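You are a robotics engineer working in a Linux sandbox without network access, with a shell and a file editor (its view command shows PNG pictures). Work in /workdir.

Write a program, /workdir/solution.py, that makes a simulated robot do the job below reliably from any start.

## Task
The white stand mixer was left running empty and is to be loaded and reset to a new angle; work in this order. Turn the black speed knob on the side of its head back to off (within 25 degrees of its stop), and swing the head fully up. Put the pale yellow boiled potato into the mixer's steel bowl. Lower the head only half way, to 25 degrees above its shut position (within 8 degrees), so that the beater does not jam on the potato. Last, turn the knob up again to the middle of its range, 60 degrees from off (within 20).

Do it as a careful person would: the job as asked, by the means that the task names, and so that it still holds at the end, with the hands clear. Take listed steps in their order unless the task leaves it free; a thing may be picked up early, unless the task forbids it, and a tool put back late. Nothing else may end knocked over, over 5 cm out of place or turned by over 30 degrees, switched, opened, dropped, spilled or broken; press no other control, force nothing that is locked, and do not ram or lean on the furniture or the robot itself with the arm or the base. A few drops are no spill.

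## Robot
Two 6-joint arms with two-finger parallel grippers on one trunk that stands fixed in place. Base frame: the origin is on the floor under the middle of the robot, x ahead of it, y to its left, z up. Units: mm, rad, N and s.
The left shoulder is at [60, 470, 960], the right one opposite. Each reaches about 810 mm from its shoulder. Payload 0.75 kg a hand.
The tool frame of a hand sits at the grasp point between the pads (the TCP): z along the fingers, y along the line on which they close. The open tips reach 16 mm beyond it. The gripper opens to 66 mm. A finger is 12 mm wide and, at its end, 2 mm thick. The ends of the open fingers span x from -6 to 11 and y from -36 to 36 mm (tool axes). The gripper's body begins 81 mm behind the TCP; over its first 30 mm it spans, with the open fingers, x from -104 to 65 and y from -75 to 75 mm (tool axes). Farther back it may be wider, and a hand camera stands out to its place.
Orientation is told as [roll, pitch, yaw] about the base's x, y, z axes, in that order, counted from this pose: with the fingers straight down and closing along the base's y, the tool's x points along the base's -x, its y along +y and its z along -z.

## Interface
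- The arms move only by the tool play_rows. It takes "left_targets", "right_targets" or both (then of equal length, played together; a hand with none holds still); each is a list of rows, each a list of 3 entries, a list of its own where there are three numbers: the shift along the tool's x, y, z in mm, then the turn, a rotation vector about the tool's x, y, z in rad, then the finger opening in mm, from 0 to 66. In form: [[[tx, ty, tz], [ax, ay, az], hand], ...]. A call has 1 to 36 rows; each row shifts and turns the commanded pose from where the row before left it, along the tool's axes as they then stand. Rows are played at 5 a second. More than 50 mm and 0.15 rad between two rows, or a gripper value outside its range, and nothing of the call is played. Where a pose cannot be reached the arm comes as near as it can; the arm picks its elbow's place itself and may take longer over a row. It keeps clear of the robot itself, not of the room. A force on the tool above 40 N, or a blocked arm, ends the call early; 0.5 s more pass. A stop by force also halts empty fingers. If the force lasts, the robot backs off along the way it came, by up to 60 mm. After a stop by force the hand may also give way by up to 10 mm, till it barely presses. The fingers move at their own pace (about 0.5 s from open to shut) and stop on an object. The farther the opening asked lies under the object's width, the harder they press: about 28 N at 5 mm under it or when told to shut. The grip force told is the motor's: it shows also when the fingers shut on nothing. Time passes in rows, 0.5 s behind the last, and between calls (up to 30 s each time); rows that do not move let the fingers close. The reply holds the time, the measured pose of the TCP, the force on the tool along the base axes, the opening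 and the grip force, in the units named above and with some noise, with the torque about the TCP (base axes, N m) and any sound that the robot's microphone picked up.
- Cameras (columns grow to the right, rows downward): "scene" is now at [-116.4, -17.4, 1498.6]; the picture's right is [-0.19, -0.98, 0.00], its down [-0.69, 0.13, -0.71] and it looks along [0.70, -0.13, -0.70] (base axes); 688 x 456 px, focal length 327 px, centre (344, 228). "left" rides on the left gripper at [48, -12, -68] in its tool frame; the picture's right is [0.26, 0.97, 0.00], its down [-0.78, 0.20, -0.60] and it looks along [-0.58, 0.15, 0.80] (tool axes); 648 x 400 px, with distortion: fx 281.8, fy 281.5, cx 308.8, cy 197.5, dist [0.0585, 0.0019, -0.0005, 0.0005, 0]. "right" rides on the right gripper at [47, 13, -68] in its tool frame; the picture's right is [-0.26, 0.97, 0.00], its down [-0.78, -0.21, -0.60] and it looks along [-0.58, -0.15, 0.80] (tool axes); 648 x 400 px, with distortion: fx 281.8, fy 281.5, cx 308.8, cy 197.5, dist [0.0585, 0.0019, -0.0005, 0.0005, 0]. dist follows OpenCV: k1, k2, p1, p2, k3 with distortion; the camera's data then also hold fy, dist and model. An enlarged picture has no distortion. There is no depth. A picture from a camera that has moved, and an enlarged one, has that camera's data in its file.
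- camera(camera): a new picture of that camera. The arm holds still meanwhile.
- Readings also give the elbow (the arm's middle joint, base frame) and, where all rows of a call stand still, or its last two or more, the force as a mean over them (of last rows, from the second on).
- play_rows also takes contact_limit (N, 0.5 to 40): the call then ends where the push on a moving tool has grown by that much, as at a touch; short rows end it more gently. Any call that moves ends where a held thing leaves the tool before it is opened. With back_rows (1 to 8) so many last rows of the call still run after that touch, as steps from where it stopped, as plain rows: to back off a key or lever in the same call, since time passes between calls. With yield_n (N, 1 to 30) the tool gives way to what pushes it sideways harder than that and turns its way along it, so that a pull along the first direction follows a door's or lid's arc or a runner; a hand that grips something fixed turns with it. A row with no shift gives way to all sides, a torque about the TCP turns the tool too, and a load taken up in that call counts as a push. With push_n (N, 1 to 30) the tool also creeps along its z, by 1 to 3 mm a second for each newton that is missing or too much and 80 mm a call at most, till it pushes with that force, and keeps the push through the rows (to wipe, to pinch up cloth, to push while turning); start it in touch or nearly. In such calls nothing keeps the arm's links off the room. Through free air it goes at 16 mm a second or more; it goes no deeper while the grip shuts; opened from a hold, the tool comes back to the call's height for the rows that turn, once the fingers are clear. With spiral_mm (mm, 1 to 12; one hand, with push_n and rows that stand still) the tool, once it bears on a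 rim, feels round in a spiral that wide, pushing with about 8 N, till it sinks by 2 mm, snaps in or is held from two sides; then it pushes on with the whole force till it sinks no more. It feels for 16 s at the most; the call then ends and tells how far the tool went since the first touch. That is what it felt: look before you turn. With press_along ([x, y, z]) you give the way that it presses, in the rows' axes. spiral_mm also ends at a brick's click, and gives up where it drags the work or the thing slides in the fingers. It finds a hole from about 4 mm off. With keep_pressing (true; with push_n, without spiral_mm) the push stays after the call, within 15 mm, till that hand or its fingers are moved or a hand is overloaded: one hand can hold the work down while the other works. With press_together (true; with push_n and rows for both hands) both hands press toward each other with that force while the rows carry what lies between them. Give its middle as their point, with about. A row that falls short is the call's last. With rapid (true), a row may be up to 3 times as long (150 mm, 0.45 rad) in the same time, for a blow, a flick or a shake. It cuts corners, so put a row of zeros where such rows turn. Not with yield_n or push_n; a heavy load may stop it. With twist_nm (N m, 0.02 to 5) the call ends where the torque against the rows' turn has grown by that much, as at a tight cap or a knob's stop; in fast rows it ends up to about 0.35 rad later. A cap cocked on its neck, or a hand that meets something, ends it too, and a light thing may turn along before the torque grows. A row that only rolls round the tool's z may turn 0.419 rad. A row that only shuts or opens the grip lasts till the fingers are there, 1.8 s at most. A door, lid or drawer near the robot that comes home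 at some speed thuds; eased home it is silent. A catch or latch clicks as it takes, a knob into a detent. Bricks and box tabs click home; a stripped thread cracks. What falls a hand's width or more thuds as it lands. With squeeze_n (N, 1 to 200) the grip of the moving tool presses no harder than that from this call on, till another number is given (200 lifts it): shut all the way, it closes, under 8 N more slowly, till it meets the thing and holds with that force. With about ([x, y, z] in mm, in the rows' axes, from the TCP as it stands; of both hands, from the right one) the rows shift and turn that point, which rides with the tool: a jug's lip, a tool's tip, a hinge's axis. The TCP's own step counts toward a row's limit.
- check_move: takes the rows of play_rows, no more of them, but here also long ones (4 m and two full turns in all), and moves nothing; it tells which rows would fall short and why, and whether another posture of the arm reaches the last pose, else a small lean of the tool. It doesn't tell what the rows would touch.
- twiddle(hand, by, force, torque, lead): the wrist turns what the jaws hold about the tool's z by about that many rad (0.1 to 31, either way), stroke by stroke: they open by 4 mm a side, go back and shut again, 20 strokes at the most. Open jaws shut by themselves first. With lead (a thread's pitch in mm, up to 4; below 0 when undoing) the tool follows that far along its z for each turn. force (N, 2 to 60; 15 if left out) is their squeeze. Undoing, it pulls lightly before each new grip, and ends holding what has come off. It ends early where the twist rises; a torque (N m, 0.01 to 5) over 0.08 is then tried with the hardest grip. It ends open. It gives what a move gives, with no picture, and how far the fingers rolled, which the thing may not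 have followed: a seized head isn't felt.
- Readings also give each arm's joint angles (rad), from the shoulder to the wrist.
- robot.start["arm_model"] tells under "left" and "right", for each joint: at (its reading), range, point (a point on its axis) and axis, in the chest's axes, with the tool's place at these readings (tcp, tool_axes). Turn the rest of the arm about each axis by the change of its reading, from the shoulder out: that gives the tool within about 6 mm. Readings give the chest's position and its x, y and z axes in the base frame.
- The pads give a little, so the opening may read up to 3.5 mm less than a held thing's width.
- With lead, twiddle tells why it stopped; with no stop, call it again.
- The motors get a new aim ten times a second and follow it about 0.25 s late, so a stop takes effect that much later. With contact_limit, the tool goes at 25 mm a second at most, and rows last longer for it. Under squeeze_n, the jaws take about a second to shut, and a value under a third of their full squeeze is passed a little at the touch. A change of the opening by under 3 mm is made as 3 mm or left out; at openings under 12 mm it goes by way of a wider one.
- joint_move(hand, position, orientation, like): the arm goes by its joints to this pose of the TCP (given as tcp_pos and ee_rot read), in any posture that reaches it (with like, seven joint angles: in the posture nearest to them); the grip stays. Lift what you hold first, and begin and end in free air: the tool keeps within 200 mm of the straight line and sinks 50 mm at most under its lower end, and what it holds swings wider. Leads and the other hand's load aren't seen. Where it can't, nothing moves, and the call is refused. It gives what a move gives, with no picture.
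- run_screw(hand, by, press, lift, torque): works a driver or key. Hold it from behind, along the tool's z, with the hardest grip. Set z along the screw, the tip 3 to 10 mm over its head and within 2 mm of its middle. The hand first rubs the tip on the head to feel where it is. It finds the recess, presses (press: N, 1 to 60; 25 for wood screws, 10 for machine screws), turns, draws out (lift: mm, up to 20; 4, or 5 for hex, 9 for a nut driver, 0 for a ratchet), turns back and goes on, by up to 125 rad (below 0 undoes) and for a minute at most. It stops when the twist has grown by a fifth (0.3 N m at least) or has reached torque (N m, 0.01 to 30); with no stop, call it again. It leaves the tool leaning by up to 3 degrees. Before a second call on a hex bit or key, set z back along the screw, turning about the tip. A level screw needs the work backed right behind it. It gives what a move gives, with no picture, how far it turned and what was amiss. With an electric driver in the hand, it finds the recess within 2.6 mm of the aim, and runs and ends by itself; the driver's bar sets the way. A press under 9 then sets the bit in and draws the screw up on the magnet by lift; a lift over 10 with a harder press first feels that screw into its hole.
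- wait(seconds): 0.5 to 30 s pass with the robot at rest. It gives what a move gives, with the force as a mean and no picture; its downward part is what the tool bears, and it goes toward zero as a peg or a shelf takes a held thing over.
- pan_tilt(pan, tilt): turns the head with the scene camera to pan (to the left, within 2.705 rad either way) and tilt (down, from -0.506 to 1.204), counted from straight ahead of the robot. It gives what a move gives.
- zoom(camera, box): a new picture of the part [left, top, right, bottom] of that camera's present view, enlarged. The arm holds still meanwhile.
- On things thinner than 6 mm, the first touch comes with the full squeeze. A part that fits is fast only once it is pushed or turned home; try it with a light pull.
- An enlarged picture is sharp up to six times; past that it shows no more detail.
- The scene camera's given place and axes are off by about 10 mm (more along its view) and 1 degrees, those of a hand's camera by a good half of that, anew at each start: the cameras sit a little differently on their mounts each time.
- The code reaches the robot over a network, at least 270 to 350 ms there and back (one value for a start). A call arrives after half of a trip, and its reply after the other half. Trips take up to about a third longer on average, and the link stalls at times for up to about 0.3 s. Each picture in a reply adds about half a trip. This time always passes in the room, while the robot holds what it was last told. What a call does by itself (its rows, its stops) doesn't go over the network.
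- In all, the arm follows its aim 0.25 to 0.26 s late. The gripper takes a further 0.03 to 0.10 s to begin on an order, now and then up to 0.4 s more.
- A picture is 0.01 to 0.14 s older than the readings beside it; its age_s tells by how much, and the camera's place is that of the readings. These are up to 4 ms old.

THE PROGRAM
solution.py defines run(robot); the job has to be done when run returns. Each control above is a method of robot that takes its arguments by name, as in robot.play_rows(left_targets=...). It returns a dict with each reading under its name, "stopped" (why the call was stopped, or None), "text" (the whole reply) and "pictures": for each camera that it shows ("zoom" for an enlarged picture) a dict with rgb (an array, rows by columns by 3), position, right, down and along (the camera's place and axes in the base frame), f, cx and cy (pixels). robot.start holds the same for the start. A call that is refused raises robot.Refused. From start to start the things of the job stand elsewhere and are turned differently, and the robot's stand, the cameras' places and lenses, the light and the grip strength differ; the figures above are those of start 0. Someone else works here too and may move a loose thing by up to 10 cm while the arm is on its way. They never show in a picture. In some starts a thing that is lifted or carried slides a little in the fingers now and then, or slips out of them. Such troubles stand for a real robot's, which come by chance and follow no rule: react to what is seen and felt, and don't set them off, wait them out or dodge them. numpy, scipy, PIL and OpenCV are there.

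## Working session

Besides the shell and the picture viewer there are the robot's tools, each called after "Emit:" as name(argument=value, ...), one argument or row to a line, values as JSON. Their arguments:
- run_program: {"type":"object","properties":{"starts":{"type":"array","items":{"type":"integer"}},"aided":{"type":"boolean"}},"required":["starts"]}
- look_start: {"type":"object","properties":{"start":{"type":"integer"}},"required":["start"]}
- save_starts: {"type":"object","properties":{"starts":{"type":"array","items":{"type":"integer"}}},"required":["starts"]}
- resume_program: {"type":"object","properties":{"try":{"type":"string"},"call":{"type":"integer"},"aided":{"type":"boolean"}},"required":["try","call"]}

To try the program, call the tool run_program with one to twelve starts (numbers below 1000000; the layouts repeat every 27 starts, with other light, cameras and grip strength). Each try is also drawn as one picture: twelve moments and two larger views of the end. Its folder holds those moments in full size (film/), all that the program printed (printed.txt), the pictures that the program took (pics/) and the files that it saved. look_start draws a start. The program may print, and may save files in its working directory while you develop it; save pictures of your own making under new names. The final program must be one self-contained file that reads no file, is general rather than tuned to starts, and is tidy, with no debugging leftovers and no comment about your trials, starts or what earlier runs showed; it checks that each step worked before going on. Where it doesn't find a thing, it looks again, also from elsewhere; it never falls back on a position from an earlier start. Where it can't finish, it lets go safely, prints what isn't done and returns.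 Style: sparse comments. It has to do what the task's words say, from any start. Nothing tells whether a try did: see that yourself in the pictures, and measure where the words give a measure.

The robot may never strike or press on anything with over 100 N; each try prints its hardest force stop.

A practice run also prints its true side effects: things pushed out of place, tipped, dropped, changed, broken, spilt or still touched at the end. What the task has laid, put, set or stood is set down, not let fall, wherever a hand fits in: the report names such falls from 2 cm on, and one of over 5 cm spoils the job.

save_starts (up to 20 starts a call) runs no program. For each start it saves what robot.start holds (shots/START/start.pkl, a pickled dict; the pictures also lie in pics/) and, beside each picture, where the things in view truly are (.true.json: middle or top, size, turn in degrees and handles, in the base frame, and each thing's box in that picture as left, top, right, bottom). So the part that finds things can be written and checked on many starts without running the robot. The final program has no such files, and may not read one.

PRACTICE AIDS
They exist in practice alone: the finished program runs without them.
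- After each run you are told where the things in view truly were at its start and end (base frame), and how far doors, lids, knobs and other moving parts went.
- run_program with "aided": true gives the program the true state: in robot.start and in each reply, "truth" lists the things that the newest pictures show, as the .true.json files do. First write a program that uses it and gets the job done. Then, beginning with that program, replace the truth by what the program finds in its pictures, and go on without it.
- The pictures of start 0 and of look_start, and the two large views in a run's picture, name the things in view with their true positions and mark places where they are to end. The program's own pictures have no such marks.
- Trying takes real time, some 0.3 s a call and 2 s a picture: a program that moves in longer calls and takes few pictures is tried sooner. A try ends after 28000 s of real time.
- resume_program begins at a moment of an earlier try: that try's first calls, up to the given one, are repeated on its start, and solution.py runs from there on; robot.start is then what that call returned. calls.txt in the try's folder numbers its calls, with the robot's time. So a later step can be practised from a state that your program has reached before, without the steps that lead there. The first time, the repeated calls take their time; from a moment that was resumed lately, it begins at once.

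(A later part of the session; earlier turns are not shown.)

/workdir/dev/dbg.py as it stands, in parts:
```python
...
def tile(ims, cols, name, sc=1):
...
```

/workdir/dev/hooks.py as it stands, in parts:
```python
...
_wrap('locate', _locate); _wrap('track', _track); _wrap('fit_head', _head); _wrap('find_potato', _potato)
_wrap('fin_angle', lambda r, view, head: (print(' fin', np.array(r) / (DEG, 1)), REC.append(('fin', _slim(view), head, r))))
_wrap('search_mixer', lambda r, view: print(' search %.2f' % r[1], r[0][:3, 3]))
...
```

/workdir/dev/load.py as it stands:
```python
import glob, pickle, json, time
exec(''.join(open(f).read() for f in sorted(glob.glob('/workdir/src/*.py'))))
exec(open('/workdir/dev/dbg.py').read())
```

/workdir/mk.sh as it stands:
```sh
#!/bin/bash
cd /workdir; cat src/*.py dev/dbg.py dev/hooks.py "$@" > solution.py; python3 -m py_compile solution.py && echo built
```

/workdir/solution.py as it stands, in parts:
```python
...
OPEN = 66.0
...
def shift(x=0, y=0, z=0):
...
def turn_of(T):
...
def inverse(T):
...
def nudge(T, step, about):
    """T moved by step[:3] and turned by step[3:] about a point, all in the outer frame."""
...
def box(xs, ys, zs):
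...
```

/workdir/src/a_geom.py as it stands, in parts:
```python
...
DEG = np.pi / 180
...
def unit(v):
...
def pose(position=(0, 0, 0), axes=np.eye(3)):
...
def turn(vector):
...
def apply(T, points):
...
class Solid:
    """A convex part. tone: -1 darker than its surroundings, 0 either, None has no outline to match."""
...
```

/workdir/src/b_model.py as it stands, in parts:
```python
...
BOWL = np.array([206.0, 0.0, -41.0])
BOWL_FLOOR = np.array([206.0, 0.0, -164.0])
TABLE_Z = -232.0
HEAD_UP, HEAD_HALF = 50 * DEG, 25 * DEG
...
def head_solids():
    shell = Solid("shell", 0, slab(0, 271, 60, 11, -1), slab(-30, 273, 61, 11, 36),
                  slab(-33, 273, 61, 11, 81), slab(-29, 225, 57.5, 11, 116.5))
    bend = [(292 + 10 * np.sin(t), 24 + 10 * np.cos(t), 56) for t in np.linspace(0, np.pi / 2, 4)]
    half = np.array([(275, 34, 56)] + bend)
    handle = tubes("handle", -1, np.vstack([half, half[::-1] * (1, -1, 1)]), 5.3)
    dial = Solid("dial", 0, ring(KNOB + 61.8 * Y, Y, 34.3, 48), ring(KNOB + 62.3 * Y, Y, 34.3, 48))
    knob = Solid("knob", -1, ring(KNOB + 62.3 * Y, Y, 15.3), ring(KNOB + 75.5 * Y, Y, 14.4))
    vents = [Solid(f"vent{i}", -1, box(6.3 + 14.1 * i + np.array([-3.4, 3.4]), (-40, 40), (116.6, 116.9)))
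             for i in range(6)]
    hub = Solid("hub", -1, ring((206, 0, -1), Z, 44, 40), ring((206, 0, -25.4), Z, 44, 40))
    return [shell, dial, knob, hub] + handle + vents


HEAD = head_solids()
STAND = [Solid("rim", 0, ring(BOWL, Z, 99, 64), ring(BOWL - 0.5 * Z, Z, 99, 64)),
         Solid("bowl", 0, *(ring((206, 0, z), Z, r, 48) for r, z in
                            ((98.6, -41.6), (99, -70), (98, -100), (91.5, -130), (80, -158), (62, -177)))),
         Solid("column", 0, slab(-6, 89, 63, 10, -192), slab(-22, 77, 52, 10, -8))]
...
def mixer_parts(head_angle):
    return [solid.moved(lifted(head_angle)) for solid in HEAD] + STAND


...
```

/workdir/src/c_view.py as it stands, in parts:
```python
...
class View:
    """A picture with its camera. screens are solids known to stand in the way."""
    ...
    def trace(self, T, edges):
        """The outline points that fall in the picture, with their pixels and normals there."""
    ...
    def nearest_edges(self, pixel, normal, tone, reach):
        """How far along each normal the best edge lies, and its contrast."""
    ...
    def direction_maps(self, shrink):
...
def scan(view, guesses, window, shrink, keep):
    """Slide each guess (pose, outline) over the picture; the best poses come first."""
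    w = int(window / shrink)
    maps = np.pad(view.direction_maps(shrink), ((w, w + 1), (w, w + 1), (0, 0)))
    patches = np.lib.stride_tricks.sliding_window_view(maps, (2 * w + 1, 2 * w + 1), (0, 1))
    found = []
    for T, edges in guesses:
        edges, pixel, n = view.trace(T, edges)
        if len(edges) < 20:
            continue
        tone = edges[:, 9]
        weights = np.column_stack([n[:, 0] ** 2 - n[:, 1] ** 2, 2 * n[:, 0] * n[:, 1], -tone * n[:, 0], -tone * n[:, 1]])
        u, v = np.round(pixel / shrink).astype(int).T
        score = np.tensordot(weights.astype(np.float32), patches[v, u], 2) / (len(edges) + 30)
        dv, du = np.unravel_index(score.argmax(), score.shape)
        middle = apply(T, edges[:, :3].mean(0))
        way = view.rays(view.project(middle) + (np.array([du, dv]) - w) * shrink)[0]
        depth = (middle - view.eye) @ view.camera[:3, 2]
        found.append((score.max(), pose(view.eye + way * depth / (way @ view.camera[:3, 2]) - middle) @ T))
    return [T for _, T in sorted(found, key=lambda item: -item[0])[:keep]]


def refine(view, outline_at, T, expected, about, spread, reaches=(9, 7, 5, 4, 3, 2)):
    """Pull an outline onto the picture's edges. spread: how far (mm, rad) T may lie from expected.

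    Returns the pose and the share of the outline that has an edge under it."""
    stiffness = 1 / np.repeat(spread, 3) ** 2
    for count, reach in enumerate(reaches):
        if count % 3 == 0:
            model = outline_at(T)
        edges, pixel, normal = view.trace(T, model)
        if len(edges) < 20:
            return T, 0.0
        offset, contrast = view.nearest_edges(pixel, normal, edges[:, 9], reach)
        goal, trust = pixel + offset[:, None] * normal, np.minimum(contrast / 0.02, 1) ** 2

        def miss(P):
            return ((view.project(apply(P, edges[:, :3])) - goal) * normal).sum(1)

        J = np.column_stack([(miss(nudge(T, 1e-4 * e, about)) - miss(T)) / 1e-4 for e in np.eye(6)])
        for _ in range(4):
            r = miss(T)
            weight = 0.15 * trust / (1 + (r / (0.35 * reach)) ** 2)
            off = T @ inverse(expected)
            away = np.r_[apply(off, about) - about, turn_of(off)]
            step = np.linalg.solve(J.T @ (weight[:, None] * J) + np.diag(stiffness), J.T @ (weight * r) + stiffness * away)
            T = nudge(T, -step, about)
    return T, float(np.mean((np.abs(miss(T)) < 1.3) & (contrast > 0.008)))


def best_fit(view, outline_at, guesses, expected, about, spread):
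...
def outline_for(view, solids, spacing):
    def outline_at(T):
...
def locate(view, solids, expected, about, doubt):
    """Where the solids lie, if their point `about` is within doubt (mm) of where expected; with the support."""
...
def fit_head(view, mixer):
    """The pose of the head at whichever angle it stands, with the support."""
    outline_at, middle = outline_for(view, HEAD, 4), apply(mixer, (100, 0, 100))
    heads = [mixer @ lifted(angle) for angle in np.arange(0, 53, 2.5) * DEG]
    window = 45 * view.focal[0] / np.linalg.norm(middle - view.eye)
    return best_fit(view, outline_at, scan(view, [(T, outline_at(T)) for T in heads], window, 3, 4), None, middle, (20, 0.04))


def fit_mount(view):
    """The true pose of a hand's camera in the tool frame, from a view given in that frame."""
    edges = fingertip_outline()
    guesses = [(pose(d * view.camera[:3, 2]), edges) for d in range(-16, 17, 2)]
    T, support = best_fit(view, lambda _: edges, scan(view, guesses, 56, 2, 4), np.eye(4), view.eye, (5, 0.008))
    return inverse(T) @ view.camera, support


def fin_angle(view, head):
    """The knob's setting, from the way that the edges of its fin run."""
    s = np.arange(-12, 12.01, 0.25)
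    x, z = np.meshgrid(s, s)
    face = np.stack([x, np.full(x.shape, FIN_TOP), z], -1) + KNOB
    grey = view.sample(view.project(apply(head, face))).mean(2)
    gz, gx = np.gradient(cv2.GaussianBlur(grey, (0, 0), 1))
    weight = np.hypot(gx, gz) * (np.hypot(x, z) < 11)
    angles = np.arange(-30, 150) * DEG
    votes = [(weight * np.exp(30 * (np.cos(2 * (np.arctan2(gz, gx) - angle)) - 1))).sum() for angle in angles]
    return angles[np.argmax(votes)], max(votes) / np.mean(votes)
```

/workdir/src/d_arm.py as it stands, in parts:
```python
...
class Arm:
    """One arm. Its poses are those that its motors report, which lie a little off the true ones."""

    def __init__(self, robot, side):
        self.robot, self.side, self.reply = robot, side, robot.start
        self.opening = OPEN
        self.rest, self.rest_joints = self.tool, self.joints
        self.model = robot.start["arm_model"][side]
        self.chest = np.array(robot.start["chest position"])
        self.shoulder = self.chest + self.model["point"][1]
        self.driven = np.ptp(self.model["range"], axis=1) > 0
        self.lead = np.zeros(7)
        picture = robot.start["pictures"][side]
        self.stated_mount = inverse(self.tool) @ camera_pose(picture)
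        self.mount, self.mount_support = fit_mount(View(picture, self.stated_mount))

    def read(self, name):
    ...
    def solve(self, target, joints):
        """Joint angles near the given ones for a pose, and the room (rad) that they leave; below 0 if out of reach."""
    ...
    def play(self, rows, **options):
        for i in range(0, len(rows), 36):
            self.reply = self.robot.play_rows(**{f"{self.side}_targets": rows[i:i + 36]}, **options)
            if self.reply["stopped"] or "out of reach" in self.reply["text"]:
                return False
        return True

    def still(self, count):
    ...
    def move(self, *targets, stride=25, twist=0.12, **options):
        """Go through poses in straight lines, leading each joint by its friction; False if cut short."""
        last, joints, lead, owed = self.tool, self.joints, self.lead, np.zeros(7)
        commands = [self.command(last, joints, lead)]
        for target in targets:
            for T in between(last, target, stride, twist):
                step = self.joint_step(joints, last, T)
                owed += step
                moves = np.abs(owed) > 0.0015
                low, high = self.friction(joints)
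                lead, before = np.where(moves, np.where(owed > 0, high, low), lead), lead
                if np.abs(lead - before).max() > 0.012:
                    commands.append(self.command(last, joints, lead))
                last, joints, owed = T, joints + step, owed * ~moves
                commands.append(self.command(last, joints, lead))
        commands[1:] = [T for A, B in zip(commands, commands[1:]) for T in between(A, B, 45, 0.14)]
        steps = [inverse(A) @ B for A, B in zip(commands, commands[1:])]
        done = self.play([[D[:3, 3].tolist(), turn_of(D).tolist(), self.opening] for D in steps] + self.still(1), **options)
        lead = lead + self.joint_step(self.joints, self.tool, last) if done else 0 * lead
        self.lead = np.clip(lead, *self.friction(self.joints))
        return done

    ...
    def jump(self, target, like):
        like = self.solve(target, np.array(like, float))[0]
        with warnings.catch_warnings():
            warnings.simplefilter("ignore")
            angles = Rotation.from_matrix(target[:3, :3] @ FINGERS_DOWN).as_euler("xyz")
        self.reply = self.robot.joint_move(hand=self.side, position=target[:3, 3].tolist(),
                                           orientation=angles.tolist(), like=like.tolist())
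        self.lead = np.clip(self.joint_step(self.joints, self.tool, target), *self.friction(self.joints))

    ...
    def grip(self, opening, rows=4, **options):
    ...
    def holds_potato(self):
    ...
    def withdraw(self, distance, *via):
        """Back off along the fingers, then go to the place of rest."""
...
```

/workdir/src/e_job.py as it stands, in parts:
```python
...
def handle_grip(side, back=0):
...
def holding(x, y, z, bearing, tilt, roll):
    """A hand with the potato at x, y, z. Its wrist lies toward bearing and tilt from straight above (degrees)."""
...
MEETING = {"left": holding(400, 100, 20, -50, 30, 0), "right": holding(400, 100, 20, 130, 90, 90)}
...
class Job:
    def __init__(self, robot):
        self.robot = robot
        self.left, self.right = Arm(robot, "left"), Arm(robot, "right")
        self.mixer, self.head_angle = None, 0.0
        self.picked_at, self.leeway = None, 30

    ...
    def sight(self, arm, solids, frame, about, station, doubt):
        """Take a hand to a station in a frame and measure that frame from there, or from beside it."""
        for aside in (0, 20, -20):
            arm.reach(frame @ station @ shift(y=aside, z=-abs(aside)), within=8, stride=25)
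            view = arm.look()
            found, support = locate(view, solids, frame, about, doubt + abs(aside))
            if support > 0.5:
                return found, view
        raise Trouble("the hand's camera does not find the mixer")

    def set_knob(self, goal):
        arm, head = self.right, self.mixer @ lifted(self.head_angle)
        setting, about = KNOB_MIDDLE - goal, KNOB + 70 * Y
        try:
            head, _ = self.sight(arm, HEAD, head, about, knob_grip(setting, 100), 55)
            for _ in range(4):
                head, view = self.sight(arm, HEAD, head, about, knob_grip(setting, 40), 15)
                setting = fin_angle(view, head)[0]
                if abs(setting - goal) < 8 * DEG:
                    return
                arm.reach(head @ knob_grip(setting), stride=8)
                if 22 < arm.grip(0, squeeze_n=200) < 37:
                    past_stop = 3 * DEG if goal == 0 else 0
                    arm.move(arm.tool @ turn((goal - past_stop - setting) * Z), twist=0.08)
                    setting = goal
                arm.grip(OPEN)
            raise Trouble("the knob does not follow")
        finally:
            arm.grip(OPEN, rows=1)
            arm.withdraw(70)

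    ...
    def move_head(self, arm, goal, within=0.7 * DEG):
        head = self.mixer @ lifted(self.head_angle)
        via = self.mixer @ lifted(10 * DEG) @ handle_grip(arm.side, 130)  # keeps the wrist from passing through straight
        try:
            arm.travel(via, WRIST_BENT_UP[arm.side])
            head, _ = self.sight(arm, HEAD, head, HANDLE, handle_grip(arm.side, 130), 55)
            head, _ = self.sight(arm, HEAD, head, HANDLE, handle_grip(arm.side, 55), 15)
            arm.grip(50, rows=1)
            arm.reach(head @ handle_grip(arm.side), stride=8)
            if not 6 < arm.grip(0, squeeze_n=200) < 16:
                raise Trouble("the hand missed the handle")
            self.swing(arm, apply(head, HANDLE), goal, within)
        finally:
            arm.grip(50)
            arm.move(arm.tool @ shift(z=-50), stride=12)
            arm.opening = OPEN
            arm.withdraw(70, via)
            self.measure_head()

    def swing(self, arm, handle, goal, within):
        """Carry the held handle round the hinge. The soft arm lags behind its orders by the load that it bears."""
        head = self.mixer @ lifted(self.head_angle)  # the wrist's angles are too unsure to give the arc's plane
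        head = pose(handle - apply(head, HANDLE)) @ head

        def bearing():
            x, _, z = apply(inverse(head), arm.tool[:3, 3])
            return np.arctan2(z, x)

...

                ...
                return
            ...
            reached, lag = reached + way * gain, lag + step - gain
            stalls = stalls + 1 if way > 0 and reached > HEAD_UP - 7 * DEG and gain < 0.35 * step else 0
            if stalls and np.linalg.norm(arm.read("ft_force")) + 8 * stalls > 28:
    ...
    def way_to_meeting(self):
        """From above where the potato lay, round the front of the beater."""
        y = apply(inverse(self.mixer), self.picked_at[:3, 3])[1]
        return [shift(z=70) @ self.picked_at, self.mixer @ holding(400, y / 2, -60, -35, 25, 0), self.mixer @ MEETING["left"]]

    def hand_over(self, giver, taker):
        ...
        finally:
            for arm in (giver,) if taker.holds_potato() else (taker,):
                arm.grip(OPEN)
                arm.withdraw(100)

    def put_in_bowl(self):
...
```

```bash
cd /workdir && grep -n "head sup" runs/021_start108/full.txt runs/025_start140/full.txt runs/021_start112/full.txt; python3 - <<'EOF'
import re,cv2,numpy as np
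ims=[]
for d in ('021_start108','025_start140'):
    for n,s,a in re.findall(r'#(\d+) head sup (\S+) angle (\S+)',open(f'runs/{d}/full.txt').read()):
        if 15<float(a)<35: ims.append(cv2.resize(cv2.imread(f'runs/{d}/l{int(n):02d}.jpg'),(470,400)))
ims=ims[:8]+[np.zeros_like(ims[0])]*(8-len(ims[:8]))
cv2.imwrite('tmp/a.png',np.vstack([np.hstack(ims[:4]),np.hstack(ims[4:])]))
EOF
```

```text
runs/021_start108/full.txt:15: #5 head sup 0.56 angle 29.7 [1.3 1.  0.6 0.  0.  0.9]
runs/021_start108/full.txt:16: #6 head sup 0.53 angle 30.0 [3.5 4.5 1.  0.  0.  1.2]
runs/021_start108/full.txt:17: #7 head sup 0.69 angle 29.4 [ 3.3 -3.3  8.8  0.   0.   1.1]
runs/021_start108/full.txt:24: #10 head sup 0.83 angle 50.3 [-2.7 -2.  -1.6  0.   0.   0.4]
runs/021_start108/full.txt:51: #28 head sup 0.61 angle 23.6 [-3.7 -1.8 -2.9  0.   0.  -1.1]
runs/025_start140/full.txt:15: #5 head sup 0.70 angle 23.6 [-2.3 -1.2 -2.1  0.   0.   0.4]
runs/025_start140/full.txt:21: #8 head sup 0.80 angle 50.4 [2.1 0.2 1.4 0.  0.  1.2]
runs/025_start140/full.txt:66: #38 head sup 0.59 angle 23.6 [-3.9 -6.8  2.6  0.   0.  -1.1]
runs/025_start140/full.txt:67: #39 head sup 0.71 angle 23.8 [-1.7 -0.7 -1.5  0.   0.  -1.2]
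runs/025_start140/full.txt:76: #43 head sup 0.62 angle 23.1 [-1.5 -0.9 -1.1  0.   0.  -0.2]
runs/021_start112/full.txt:18: #6 head sup 0.60 angle 23.1 [-3.6 -1.8 -2.9  0.   0.  -0.1]
runs/021_start112/full.txt:25: #9 head sup 0.81 angle 50.0 [3.5 1.9 2.3 0.  0.  0.4]
runs/021_start112/full.txt:52: #27 head sup 0.61 angle 23.7 [-3.3 -1.7 -2.2  0.   0.  -0.3]
```

View /workdir/tmp/a.png

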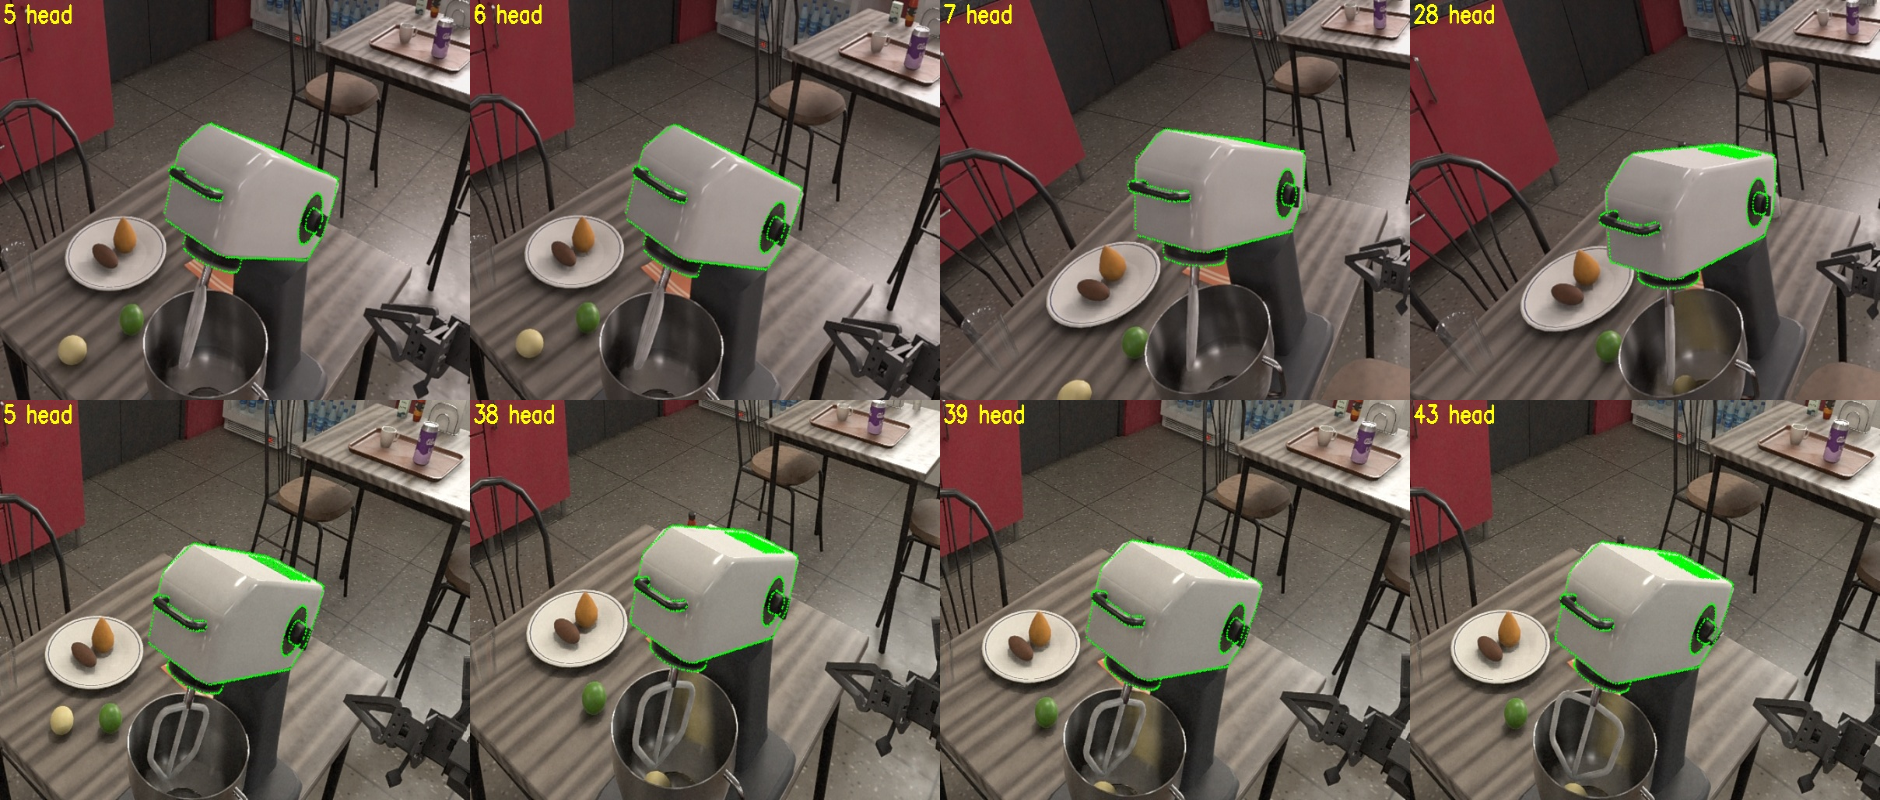

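```bash
cd /workdir && cat dev/p2.py | head -20; ls runs/025_start140/pics | head -12; cat runs/025_start140/pics/$(ls runs/025_start140/pics | grep zoom | grep json | head -1) | head -30; nproc
```

```text
exec(open('/workdir/dev/load.py').read())
import sys
def unslim(sl):
    v=View.__new__(View); v.__dict__.update(sl[0]); v.image=cv2.GaussianBlur(np.sqrt(v.rgb.astype(np.float32)/255),(0,0),0.9)
    v.screens=[Solid('s',None,p) for p in sl[1]]; return v
if __name__=='__main__' and len(sys.argv)>1:
  ims=[]
  for d in sorted(glob.glob('runs/%s_*'%sys.argv[1])):
    R=[r for r in pickle.load(open(d+'/rec.pkl','rb')) if r[0]=='potato']; s=''
    for _,sl,near,within,doubt,least,r in R[:8]:
        v=unslim(sl)
        if within in (25,60,80):
            r2=find_potato(v,near,150,doubt,least); s+=' %d:%s%s'%(within,'-' if r2 is None else int(np.linalg.norm(r2[:3,3]-near)),'' if r is not None else '!')
            if '115' in d and r2 is not None: print(r2[:3,3],near)
    print(d,s)
    for _,sl,near,within,doubt,least,r in R:
        if within==70 and not sl[1]:
            v=unslim(sl); im=v.rgb.copy()
            for rim in yellow_blobs(v):
                for u in rim.astype(int): cv2.circle(im,tuple(u.tolist()),1,(255,0,0),-1)
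000_left.json
000_left.png
000_right.json
000_right.png
000_scene.json
000_scene.png
001_scene.json
001_scene.png
006_right.json
006_right.png
009_right.json
009_right.png
{"position": [-112.3, -1.8, 1503.0], "right": [-0.0199, -0.9998, 0.0], "down": [-0.6709, 0.0134, -0.7415], "along": [0.7413, -0.0148, -0.671], "f": 734.0, "cx": 231.7, "cy": 383.3, "age_s": 0.035}2
```

```bash
cd /workdir && cat > dev/s5.py <<'EOF'
exec(open('/workdir/dev/load.py').read())
import sys, re
from PIL import Image
def unslim(sl):
    v=View.__new__(View); v.__dict__.update(sl[0]); v.image=cv2.GaussianBlur(np.sqrt(v.rgb.astype(np.float32)/255),(0,0),0.9)
    v.screens=[Solid('s',None,p) for p in sl[1]]; return v
FULL = HEAD; BARE = [s for s in HEAD if not s.name.startswith('vent')]
if sys.argv[1] == 'head':
  res = []
  for d in sorted(glob.glob('runs/02[45]_*')):
    j = json.load(open(d + '/pics/001_scene.json')); j['rgb'] = np.array(Image.open(d + '/pics/001_scene.png').convert('RGB'))
    M = pose(np.array(re.search(r'search \S+ \[(.*?)\]', open(d + '/full.txt').read()).group(1).split(), float)) @ turn(135 * DEG * Z)
    s = ''
    for f in sorted(glob.glob(d + '/pics/*zoom.json')):
        j = json.load(open(f)); j['rgb'] = np.array(Image.open(f[:-4] + 'png').convert('RGB'))
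        if j['f'] > 1300: continue
        v = View(j); out = []
        for HEAD in (FULL, BARE):
            h, sup = fit_head(v, M); out += [sup, np.arcsin(h[2, 0]) / DEG]
        res.append(out)
    print(d, np.array(res[-2:]).ravel())
  res = np.array(res); print(np.percentile(res[:, 2], [0, 10, 50, 100]), np.percentile(res[:, 3] - res[:, 1], [0, 10, 50, 90, 100]))
else:
  res = []
  for d in sorted(glob.glob('runs/024_*')):
    for r in pickle.load(open(d + '/rec.pkl', 'rb')):
        if r[0] == 'locate' and r[2]:
            v = unslim(r[1]); T, sup = locate(v, BARE, r[3], r[4], r[5])
            res.append([r[6][1], sup, np.linalg.norm(apply(T, r[4]) - apply(r[6][0], r[4])), r[5], r[4][0]])
  res = np.array(res); print(res[np.argsort(res[:, 1])[:10]]); print(res[np.argsort(-res[:, 2])[:5]]); print(np.percentile(res[:, :2], [0, 10, 50], axis=0))
EOF
(python3 dev/s5.py head > tmp/h.txt &  python3 dev/s5.py loc > tmp/l.txt; wait); cat tmp/h.txt tmp/l.txt
```

```text
runs/024_start114 [ 0.72 24.74  0.81 24.73  0.72 24.07  0.8  24.07]
runs/024_start115 [ 0.72 24.07  0.8  24.07  0.83 50.17  0.83 50.17]
runs/024_start116 [ 0.73 25.62  0.79 25.65  0.7  24.78  0.78 24.73]
runs/024_start117 [ 0.7  23.24  0.76 23.24  0.7  22.43  0.78 22.39]
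runs/024_start119 [ 0.73 25.23  0.77 25.23  0.69 24.47  0.76 24.46]
runs/024_start120 [ 0.72 24.65  0.8  24.64  0.71 24.03  0.79 24.02]
runs/024_start121 [ 0.76 24.81  0.83 24.77  0.76 24.17  0.84 24.19]
runs/024_start122 [ 0.63 24.34  0.82 24.37  0.64 23.69  0.81 23.73]
runs/024_start123 [ 0.73 25.66  0.8  25.7   0.71 24.97  0.79 24.97]
runs/024_start124 [ 0.72 24.99  0.78 24.94  0.69 24.33  0.75 24.37]
runs/024_start126 [ 0.73 25.11  0.78 25.08  0.71 24.48  0.79 24.43]
runs/024_start129 [ 0.71 24.29  0.79 24.3   0.62 23.42  0.77 23.45]
runs/025_start115 [ 0.72 24.83  0.8  24.8   0.75 24.18  0.81 24.16]
runs/025_start123 [ 0.77 27.17  0.79 27.16  0.76 26.61  0.82 26.54]
runs/025_start124 [ 0.74 23.46  0.76 23.46  0.7  22.61  0.79 22.64]
runs/025_start140 [ 0.71 23.76  0.78 23.78  0.62 23.07  0.77 23.06]
runs/025_start141 [ 0.73 23.68  0.81 23.68  0.75 22.98  0.83 22.93]
runs/025_start142 [ 0.76 25.2   0.82 25.18  0.74 24.55  0.8  24.59]
runs/025_start143 [ 0.71 24.75  0.75 24.69  0.69 24.1   0.76 24.07]
runs/025_start144 [ 0.66 24.39  0.78 24.41  0.67 23.73  0.78 23.74]
runs/025_start145 [ 0.71 24.83  0.8  24.88  0.62 24.22  0.79 24.23]
runs/025_start146 [ 0.73 25.77  0.77 25.69  0.77 25.21  0.77 25.08]
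runs/025_start147 [ 0.74 23.81  0.81 23.79  0.74 23.13  0.8  23.18]
runs/025_start148 [ 0.77 24.68  0.84 24.69  0.75 24.13  0.82 24.14]
[0.13 0.36 0.8  0.87] [-0.13 -0.03  0.    0.04  0.07]
[[  0.53   0.53   0.    15.   302.  ]
 [  0.57   0.57   0.    55.   302.  ]
 [  0.57   0.57   0.    15.   302.  ]
 [  0.59   0.59   0.    15.   302.  ]
 [  0.59   0.59   0.    15.   302.  ]
 [  0.59   0.59   0.    15.   302.  ]
 [  0.6    0.6    0.    15.   302.  ]
 [  0.6    0.6    0.    15.   302.  ]
 [  0.61   0.61   0.    15.   302.  ]
 [  0.61   0.61   0.    15.   302.  ]]
[[  0.84   0.84   0.    55.    50.  ]
 [  0.78   0.78   0.    15.    50.  ]
 [  0.81   0.81   0.    15.    50.  ]
 [  0.57   0.57   0.    55.   302.  ]
 [  0.53   0.53   0.    15.   302.  ]]
[[0.53 0.53]
 [0.63 0.63]
 [0.77 0.77]]
```

```bash
cd /workdir && cat > dev/s6.py <<'EOF'
exec(open('/workdir/dev/load.py').read())
def unslim(sl):
    v=View.__new__(View); v.__dict__.update(sl[0]); v.image=cv2.GaussianBlur(np.sqrt(v.rgb.astype(np.float32)/255),(0,0),0.9)
    v.screens=[Solid('s',None,p) for p in sl[1]]; return v
R = [r for d in sorted(glob.glob('runs/02[456]_*')) for r in pickle.load(open(d + '/rec.pkl', 'rb')) if r[0] == 'locate' and r[2] and r[6][1] < 0.6]
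R.sort(key=lambda r: r[6][1]); ims = []
for r in R[:6]:
    v = unslim(r[1]); T = r[6][0]
    edges, pixel, normal = v.trace(T, outline_for(v, HEAD, 3)(T))
    off, con = v.nearest_edges(pixel, normal, edges[:, 9], 2)
    im = v.rgb.copy()
    for u, o, c in zip(pixel.astype(int), off, con): cv2.circle(im, tuple(u.tolist()), 2, (0, 255, 0) if abs(o) < 1.3 and c > 0.008 else (255, 0, 0) if c <= 0.008 else (255, 255, 0), -1)
    cv2.putText(im, '%.2f' % r[6][1], (5, 25), 0, 0.9, (255, 255, 0), 2); ims.append(im)
tile(ims, 3, 'tmp/a.png')
EOF
python3 dev/s6.py
```

```text
(no output)
```

View /workdir/tmp/a.png

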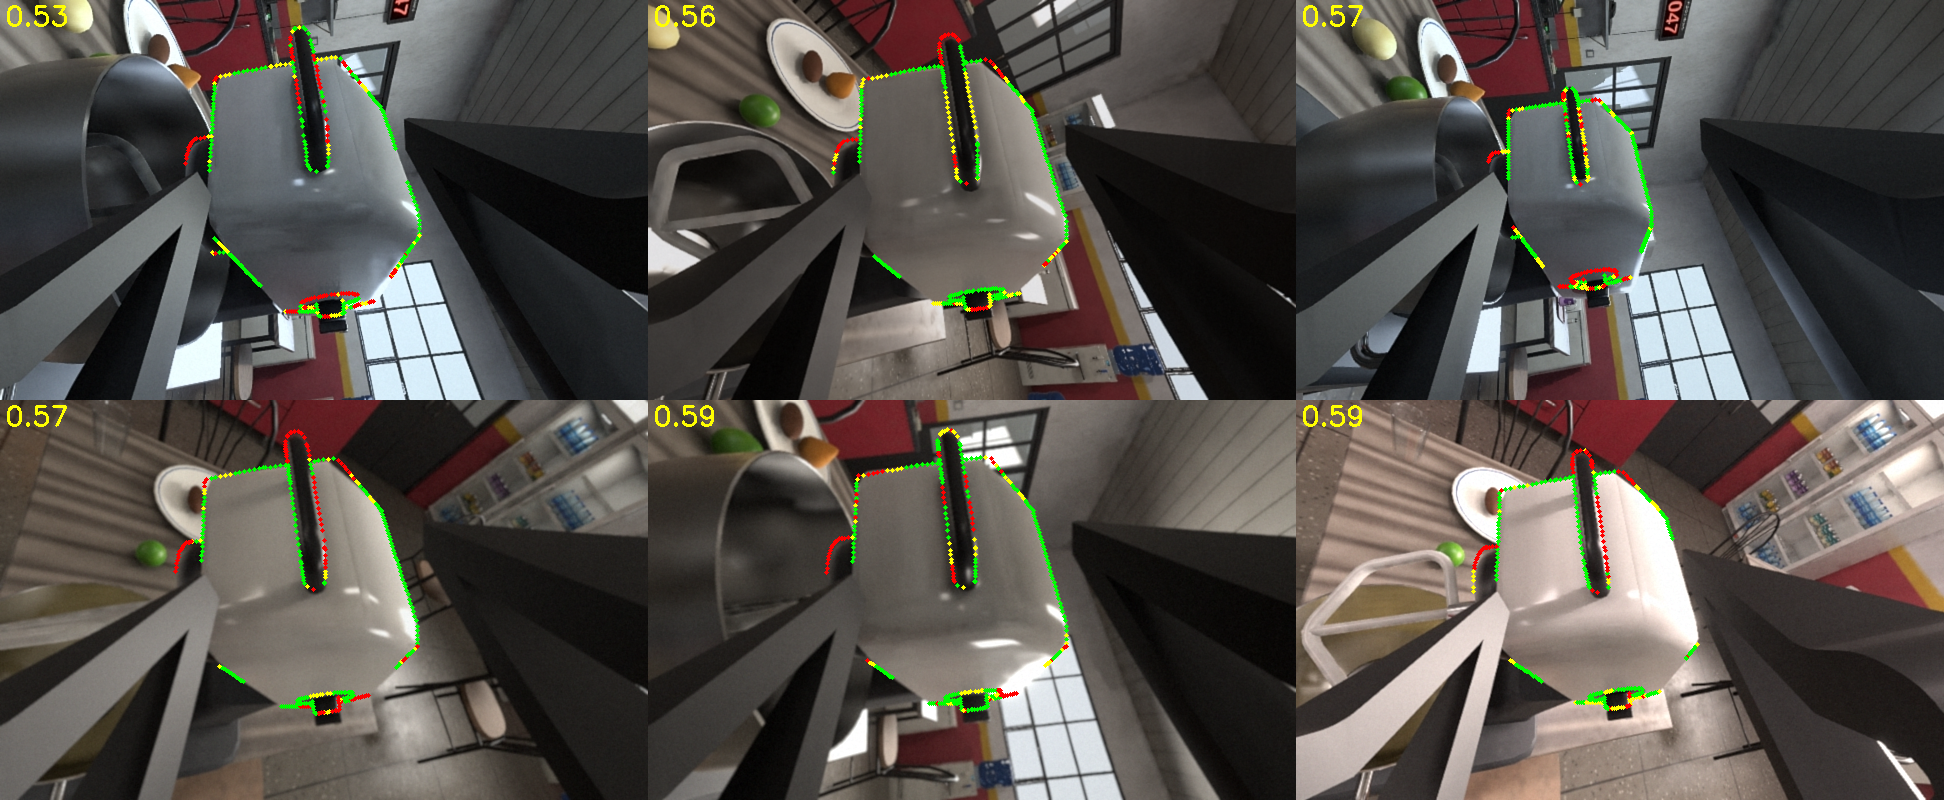

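```bash
cd /workdir && cat > dev/s7.py <<'EOF'
exec(open('/workdir/dev/load.py').read())
import sys
def unslim(sl):
    v=View.__new__(View); v.__dict__.update(sl[0]); v.image=cv2.GaussianBlur(np.sqrt(v.rgb.astype(np.float32)/255),(0,0),0.9)
    v.screens=[Solid('s',None,p) for p in sl[1]]; return v
rng = np.random.default_rng(int(sys.argv[1])); res = []
for d in sorted(glob.glob('runs/02%s_*' % sys.argv[1])):
  for r in pickle.load(open(d + '/rec.pkl', 'rb')):
    if r[0] != 'locate': continue
    v = unslim(r[1]); T = r[6][0]
    E = pose(unit(rng.normal(size=3)) * r[5] * rng.uniform(1.3, 3)) @ T
    F, sup = locate(v, HEAD if r[2] else mixer_parts(HEAD_UP), E, r[4], r[5])
    res.append([sup, np.linalg.norm(apply(F, r[4]) - apply(T, r[4])), r[5], r[4][0], r[6][1]])
res = np.array(res); bad = res[res[:, 1] > 4]
print(len(res), len(bad)); print(bad[np.argsort(-bad[:, 0])[:14]])
EOF
(python3 dev/s7.py 4 > tmp/h.txt &  python3 dev/s7.py 5 > tmp/l.txt; wait); cat tmp/h.txt tmp/l.txt
```

```text
136 108
[[  0.71 212.37  55.   302.     0.71]
 [  0.7   11.63  15.   302.     0.72]
 [  0.66 177.76  55.   302.     0.8 ]
 [  0.65 188.57  55.   302.     0.78]
 [  0.6  151.33  55.    50.     0.85]
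 [  0.59 145.43  55.    50.     0.85]
 [  0.59 124.58  55.   206.     0.94]
 [  0.57 164.85  55.   302.     0.72]
 [  0.57   4.67  15.   302.     0.63]
 [  0.56 148.7   55.   302.     0.85]
 [  0.56  27.16  55.   206.     0.68]
 [  0.55 171.55  55.   302.     0.74]
 [  0.55   4.64  15.   302.     0.6 ]
 [  0.55 124.63  55.   206.     0.85]]
136 101
[[  0.92 188.43  55.   302.     0.75]
 [  0.75 146.87  55.    50.     0.79]
 [  0.7  127.26  55.    50.     0.71]
 [  0.64 176.13  55.   302.     0.78]
 [  0.64   5.95  55.   302.     0.72]
 [  0.62  46.87  55.    50.     0.84]
 [  0.62  43.04  55.   206.     0.94]
 [  0.6   13.6   55.   302.     0.81]
 [  0.58 134.09  55.   302.     0.82]
 [  0.58  10.36  15.    50.     0.76]
 [  0.57 168.59  55.   302.     0.79]
 [  0.57  82.46  55.    50.     0.88]
 [  0.56 110.04  55.   206.     0.95]
 [  0.56 208.36  55.   302.     0.8 ]]
```

```bash
cd /workdir && cat > dev/s7.py <<'EOF'
exec(open('/workdir/dev/load.py').read())
import sys
def unslim(sl):
    v=View.__new__(View); v.__dict__.update(sl[0]); v.image=cv2.GaussianBlur(np.sqrt(v.rgb.astype(np.float32)/255),(0,0),0.9)
    v.screens=[Solid('s',None,p) for p in sl[1]]; return v
def measures(v, solids, T, maps):
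    edges, pixel, n = v.trace(T, outline_for(v, solids, 3)(T))
    if len(edges) < 5: return [0] * 6
    off, con = v.nearest_edges(pixel, n, edges[:, 9], 2)
    w = np.column_stack([n[:, 0] ** 2 - n[:, 1] ** 2, 2 * n[:, 0] * n[:, 1]])
    u, vv = np.round(pixel).astype(int).T
    coh = (maps[vv, u, :2] * w).sum(1)
    ok = (np.abs(off) < 1.3) & (con > 0.008)
    return [len(edges), ok.sum() / (len(edges) + 30), coh.sum() / (len(edges) + 30), (ok & (coh > 0.3)).sum() / (len(edges) + 30), (np.minimum(con / 0.03, 1) * ok).sum() / (len(edges) + 30), (coh > 0.5).sum() / (len(edges) + 30)]
rng = np.random.default_rng(int(sys.argv[1])); good, bad = [], []
for d in sorted(glob.glob('runs/02%s_*' % sys.argv[1])):
  for r in pickle.load(open(d + '/rec.pkl', 'rb')):
    if r[0] != 'locate': continue
    v = unslim(r[1]); T = r[6][0]; S = HEAD if r[2] else mixer_parts(HEAD_UP); maps = v.direction_maps(1)
    good.append([r[6][1]] + measures(v, S, T, maps))
    E = pose(unit(rng.normal(size=3)) * r[5] * rng.uniform(1.3, 3)) @ T
    F, sup = locate(v, S, E, r[4], r[5]); err = np.linalg.norm(apply(F, r[4]) - apply(T, r[4]))
    if err > 15: bad.append([sup] + measures(v, S, F, maps) + [err])
pickle.dump((good, bad), open('tmp/gb%s.pkl' % sys.argv[1], 'wb'))
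EOF
(python3 dev/s7.py 4 &  python3 dev/s7.py 5; wait); python3 - <<'EOF'
import pickle,numpy as np
np.set_printoptions(precision=2,suppress=True,linewidth=160)
a,b=(pickle.load(open(f'/workdir/tmp/gb{i}.pkl','rb')) for i in (4,5))
good=np.array(a[0]+b[0]); bad=np.array(a[1]+b[1])
print(np.percentile(good,[0,1,5,50],axis=0)); print(np.percentile(bad[:,:7],[100,99,95,50],axis=0)); print(bad[np.argsort(-bad[:,3])[:6]]); print(bad[np.argsort(-bad[:,0])[:6]])
EOF
```

```text
[[  0.53 110.     0.49   0.45   0.42   0.46   0.53]
 [  0.58 133.71   0.53   0.47   0.45   0.5    0.54]
 [  0.61 172.55   0.55   0.49   0.49   0.52   0.57]
 [  0.76 211.5    0.68   0.6    0.62   0.64   0.68]]
[[  0.92 728.     0.71   0.64   0.65   0.7    0.71]
 [  0.72 595.5    0.61   0.53   0.57   0.59   0.57]
 [  0.6  519.5    0.52   0.44   0.47   0.49   0.51]
 [  0.41 202.5    0.35   0.26   0.29   0.3    0.31]]
[[  0.92 276.     0.71   0.64   0.65   0.7    0.71 188.43]
 [  0.66 375.     0.6    0.57   0.59   0.58   0.62 177.76]
 [  0.64 529.     0.6    0.52   0.57   0.57   0.56 176.13]
 [  0.57 184.     0.49   0.49   0.43   0.47   0.51  82.46]
 [  0.57 450.     0.51   0.48   0.48   0.49   0.52 164.85]
 [  0.62 133.     0.5    0.48   0.47   0.48   0.55  46.87]]
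[[  0.92 276.     0.71   0.64   0.65   0.7    0.71 188.43]
 [  0.75  50.     0.41   0.29   0.35   0.32   0.36 146.87]
 [  0.71 233.     0.63   0.44   0.56   0.61   0.54 212.37]
 [  0.7   47.     0.42   0.36   0.39   0.35   0.47 127.26]
 [  0.66 375.     0.6    0.57   0.59   0.58   0.62 177.76]
 [  0.65 256.     0.56   0.38   0.48   0.46   0.47 188.57]]
```

```bash
cd /workdir && python3 - <<'EOF'
def edit(p, *pairs):
    s = open(p).read()
    for a, b in pairs:
        assert s.count(a) == 1, (p, a, s.count(a))
        s = s.replace(a, b)
    open(p, 'w').write(s)
edit('src/b_model.py',
 ('BOWL_FLOOR = np.array([206.0, 0.0, -164.0])\n', ''),
 ('''    vents = [Solid(f"vent{i}", -1, box(6.3 + 14.1 * i + np.array([-3.4, 3.4]), (-40, 40), (116.6, 116.9)))
             for i in range(6)]
''', ''),
 ('+ handle + vents', '+ handle'),
 ('HEAD = head_solids()\n', '''HEAD = head_solids()
VENTS = [Solid(f"vent{i}", -1, box((2.9 + 14.1 * i, 9.7 + 14.1 * i), (-40, 40), (116.6, 116.9))) for i in range(6)]
'''),
 ('for solid in HEAD] + STAND', 'for solid in HEAD + VENTS] + STAND'))
edit('src/c_view.py',
 ('''        weights = np.column_stack([n[:, 0] ** 2 - n[:, 1] ** 2, 2 * n[:, 0] * n[:, 1], -tone * n[:, 0], -tone * n[:, 1]])
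''', '''        weights = np.column_stack([nx ** 2 - ny ** 2, 2 * nx * ny, -tone * nx, -tone * ny])
'''),
 ('''        edges, pixel, n = view.trace(T, edges)
''', '''        edges, pixel, normal = view.trace(T, edges)
'''),
 ('''        tone = edges[:, 9]
''', '''        (nx, ny), tone = normal.T, edges[:, 9]
'''),
 ('''        if len(edges) < 20:
            return T, 0.0''', '''        if len(edges) < 50:
            return T, 0.0'''),
 ('''            step = np.linalg.solve(J.T @ (weight[:, None] * J) + np.diag(stiffness), J.T @ (weight * r) + stiffness * away)
            T = nudge(T, -step, about)
''', '''            curvature = J.T @ (weight[:, None] * J) + np.diag(stiffness)
            T = nudge(T, -np.linalg.solve(curvature, J.T @ (weight * r) + stiffness * away), about)
'''),
 ('''    return best_fit(view, outline_at, scan(view, [(T, outline_at(T)) for T in heads], window, 3, 4), None, middle, (20, 0.04))
''', '''    guesses = scan(view, [(T, outline_at(T)) for T in heads], window, 3, 4)
    return best_fit(view, outline_at, guesses, None, middle, (20, 0.04))
'''),
 ('    return inverse(T) @ view.camera, support\n', '    return inverse(T) @ view.camera if support > 0.6 else view.camera\n'),
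 ('    return angles[np.argmax(votes)], max(votes) / np.mean(votes)\n', '    return angles[np.argmax(votes)]\n'))
edit('src/d_arm.py',
 ('self.mount, self.mount_support = ', 'self.mount = '),
 ('''        done = self.play([[D[:3, 3].tolist(), turn_of(D).tolist(), self.opening] for D in steps] + self.still(1), **options)
''', '''        rows = [[D[:3, 3].tolist(), turn_of(D).tolist(), self.opening] for D in steps]
        done = self.play(rows + self.still(1), **options)
'''))
edit('src/e_job.py',
 ('fin_angle(view, head)[0]', 'fin_angle(view, head)'),
 ('if support > 0.5:', 'if support > 0.45:'),
 ('gain < 0.35 * step', 'gain < 0.7 * step'))
edit('dev/hooks.py', ("np.array(r) / (DEG, 1)", "round(r / DEG)"))
EOF
cat src/*.py > solution.py; awk 'length > 120 {print FILENAME": "FNR": "length}' src/*.py; python3 -m pyflakes solution.py 2>&1 | head; python3 - <<'EOF'
import re
s=open('/workdir/solution.py').read()
for n in set(re.findall(r'def (\w+)',s))|set(re.findall(r'^([A-Z_]+) =',s,re.M)):
    if len(re.findall(r'\b'+n+r'\b',s))<2: print('unused',n)
EOF
```

```text
src/e_job.py: 128: 121
src/e_job.py: 253: 126
python3.13: No module named pyflakes
```

```bash
cd /workdir && python3 - <<'EOF'
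def edit(p, *pairs):
    s = open(p).read()
    for a, b in pairs:
        assert s.count(a) == 1, (p, a, s.count(a))
        s = s.replace(a, b)
    open(p, 'w').write(s)
edit('src/d_arm.py',
 ('''    def __init__(self, robot, side):
        self.robot, self.side, self.reply = robot, side, robot.start
''', '''    def __init__(self, robot, side, reply):
        self.robot, self.side, self.reply = robot, side, reply
'''),
 ('''            self.reply = self.robot.play_rows(**{f"{self.side}_targets": rows[i:i + 36]}, **options)
''', '''            self.reply.update(self.robot.play_rows(**{f"{self.side}_targets": rows[i:i + 36]}, **options))
'''),
 ('''        self.reply = self.robot.joint_move(hand=self.side, position=target[:3, 3].tolist(),
                                           orientation=angles.tolist(), like=like.tolist())
''', '''        self.reply.update(self.robot.joint_move(hand=self.side, position=target[:3, 3].tolist(),
                                                orientation=angles.tolist(), like=like.tolist()))
'''))
edit('src/e_job.py',
 ('''        self.robot = robot
        self.left, self.right = Arm(robot, "left"), Arm(robot, "right")
''', '''        self.robot, last_reply = robot, dict(robot.start)
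        self.left, self.right = Arm(robot, "left", last_reply), Arm(robot, "right", last_reply)
'''),
 ('''handle_grip(arm.side, 130)  # keeps the wrist from passing through straight''', '''handle_grip(arm.side, 130)  # keeps the wrist bent'''),
 ('''        return [shift(z=70) @ self.picked_at, self.mixer @ holding(400, y / 2, -60, -35, 25, 0), self.mixer @ MEETING["left"]]
''', '''        round_the_front = holding(400, y / 2, -60, -35, 25, 0)
        return [shift(z=70) @ self.picked_at, self.mixer @ round_the_front, self.mixer @ MEETING["left"]]
'''),
 ('''        """From above where the potato lay, round the front of the beater."""
''', ''),
 ('''            for arm in (giver,) if taker.holds_potato() else (taker,):
                arm.grip(OPEN)
                arm.withdraw(100)
''', '''            empty = giver if taker.holds_potato() else taker
            empty.grip(OPEN)
            empty.withdraw(100)
'''))
EOF
sed -i 's/round_the_front/round_the_beater/g' src/e_job.py
cat src/*.py > solution.py; awk 'length > 120 {print FILENAME": "FNR": "length}' src/*.py; python3 -m py_compile solution.py; cat runs/026_start0/calls.txt | head -5 | cut -c1-200
```

```text
1 0.5 s camera
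2 11.4 s joint_move
3 12.8 s play_rows
4 14.9 s play_rows
5 15.2 s camera
```

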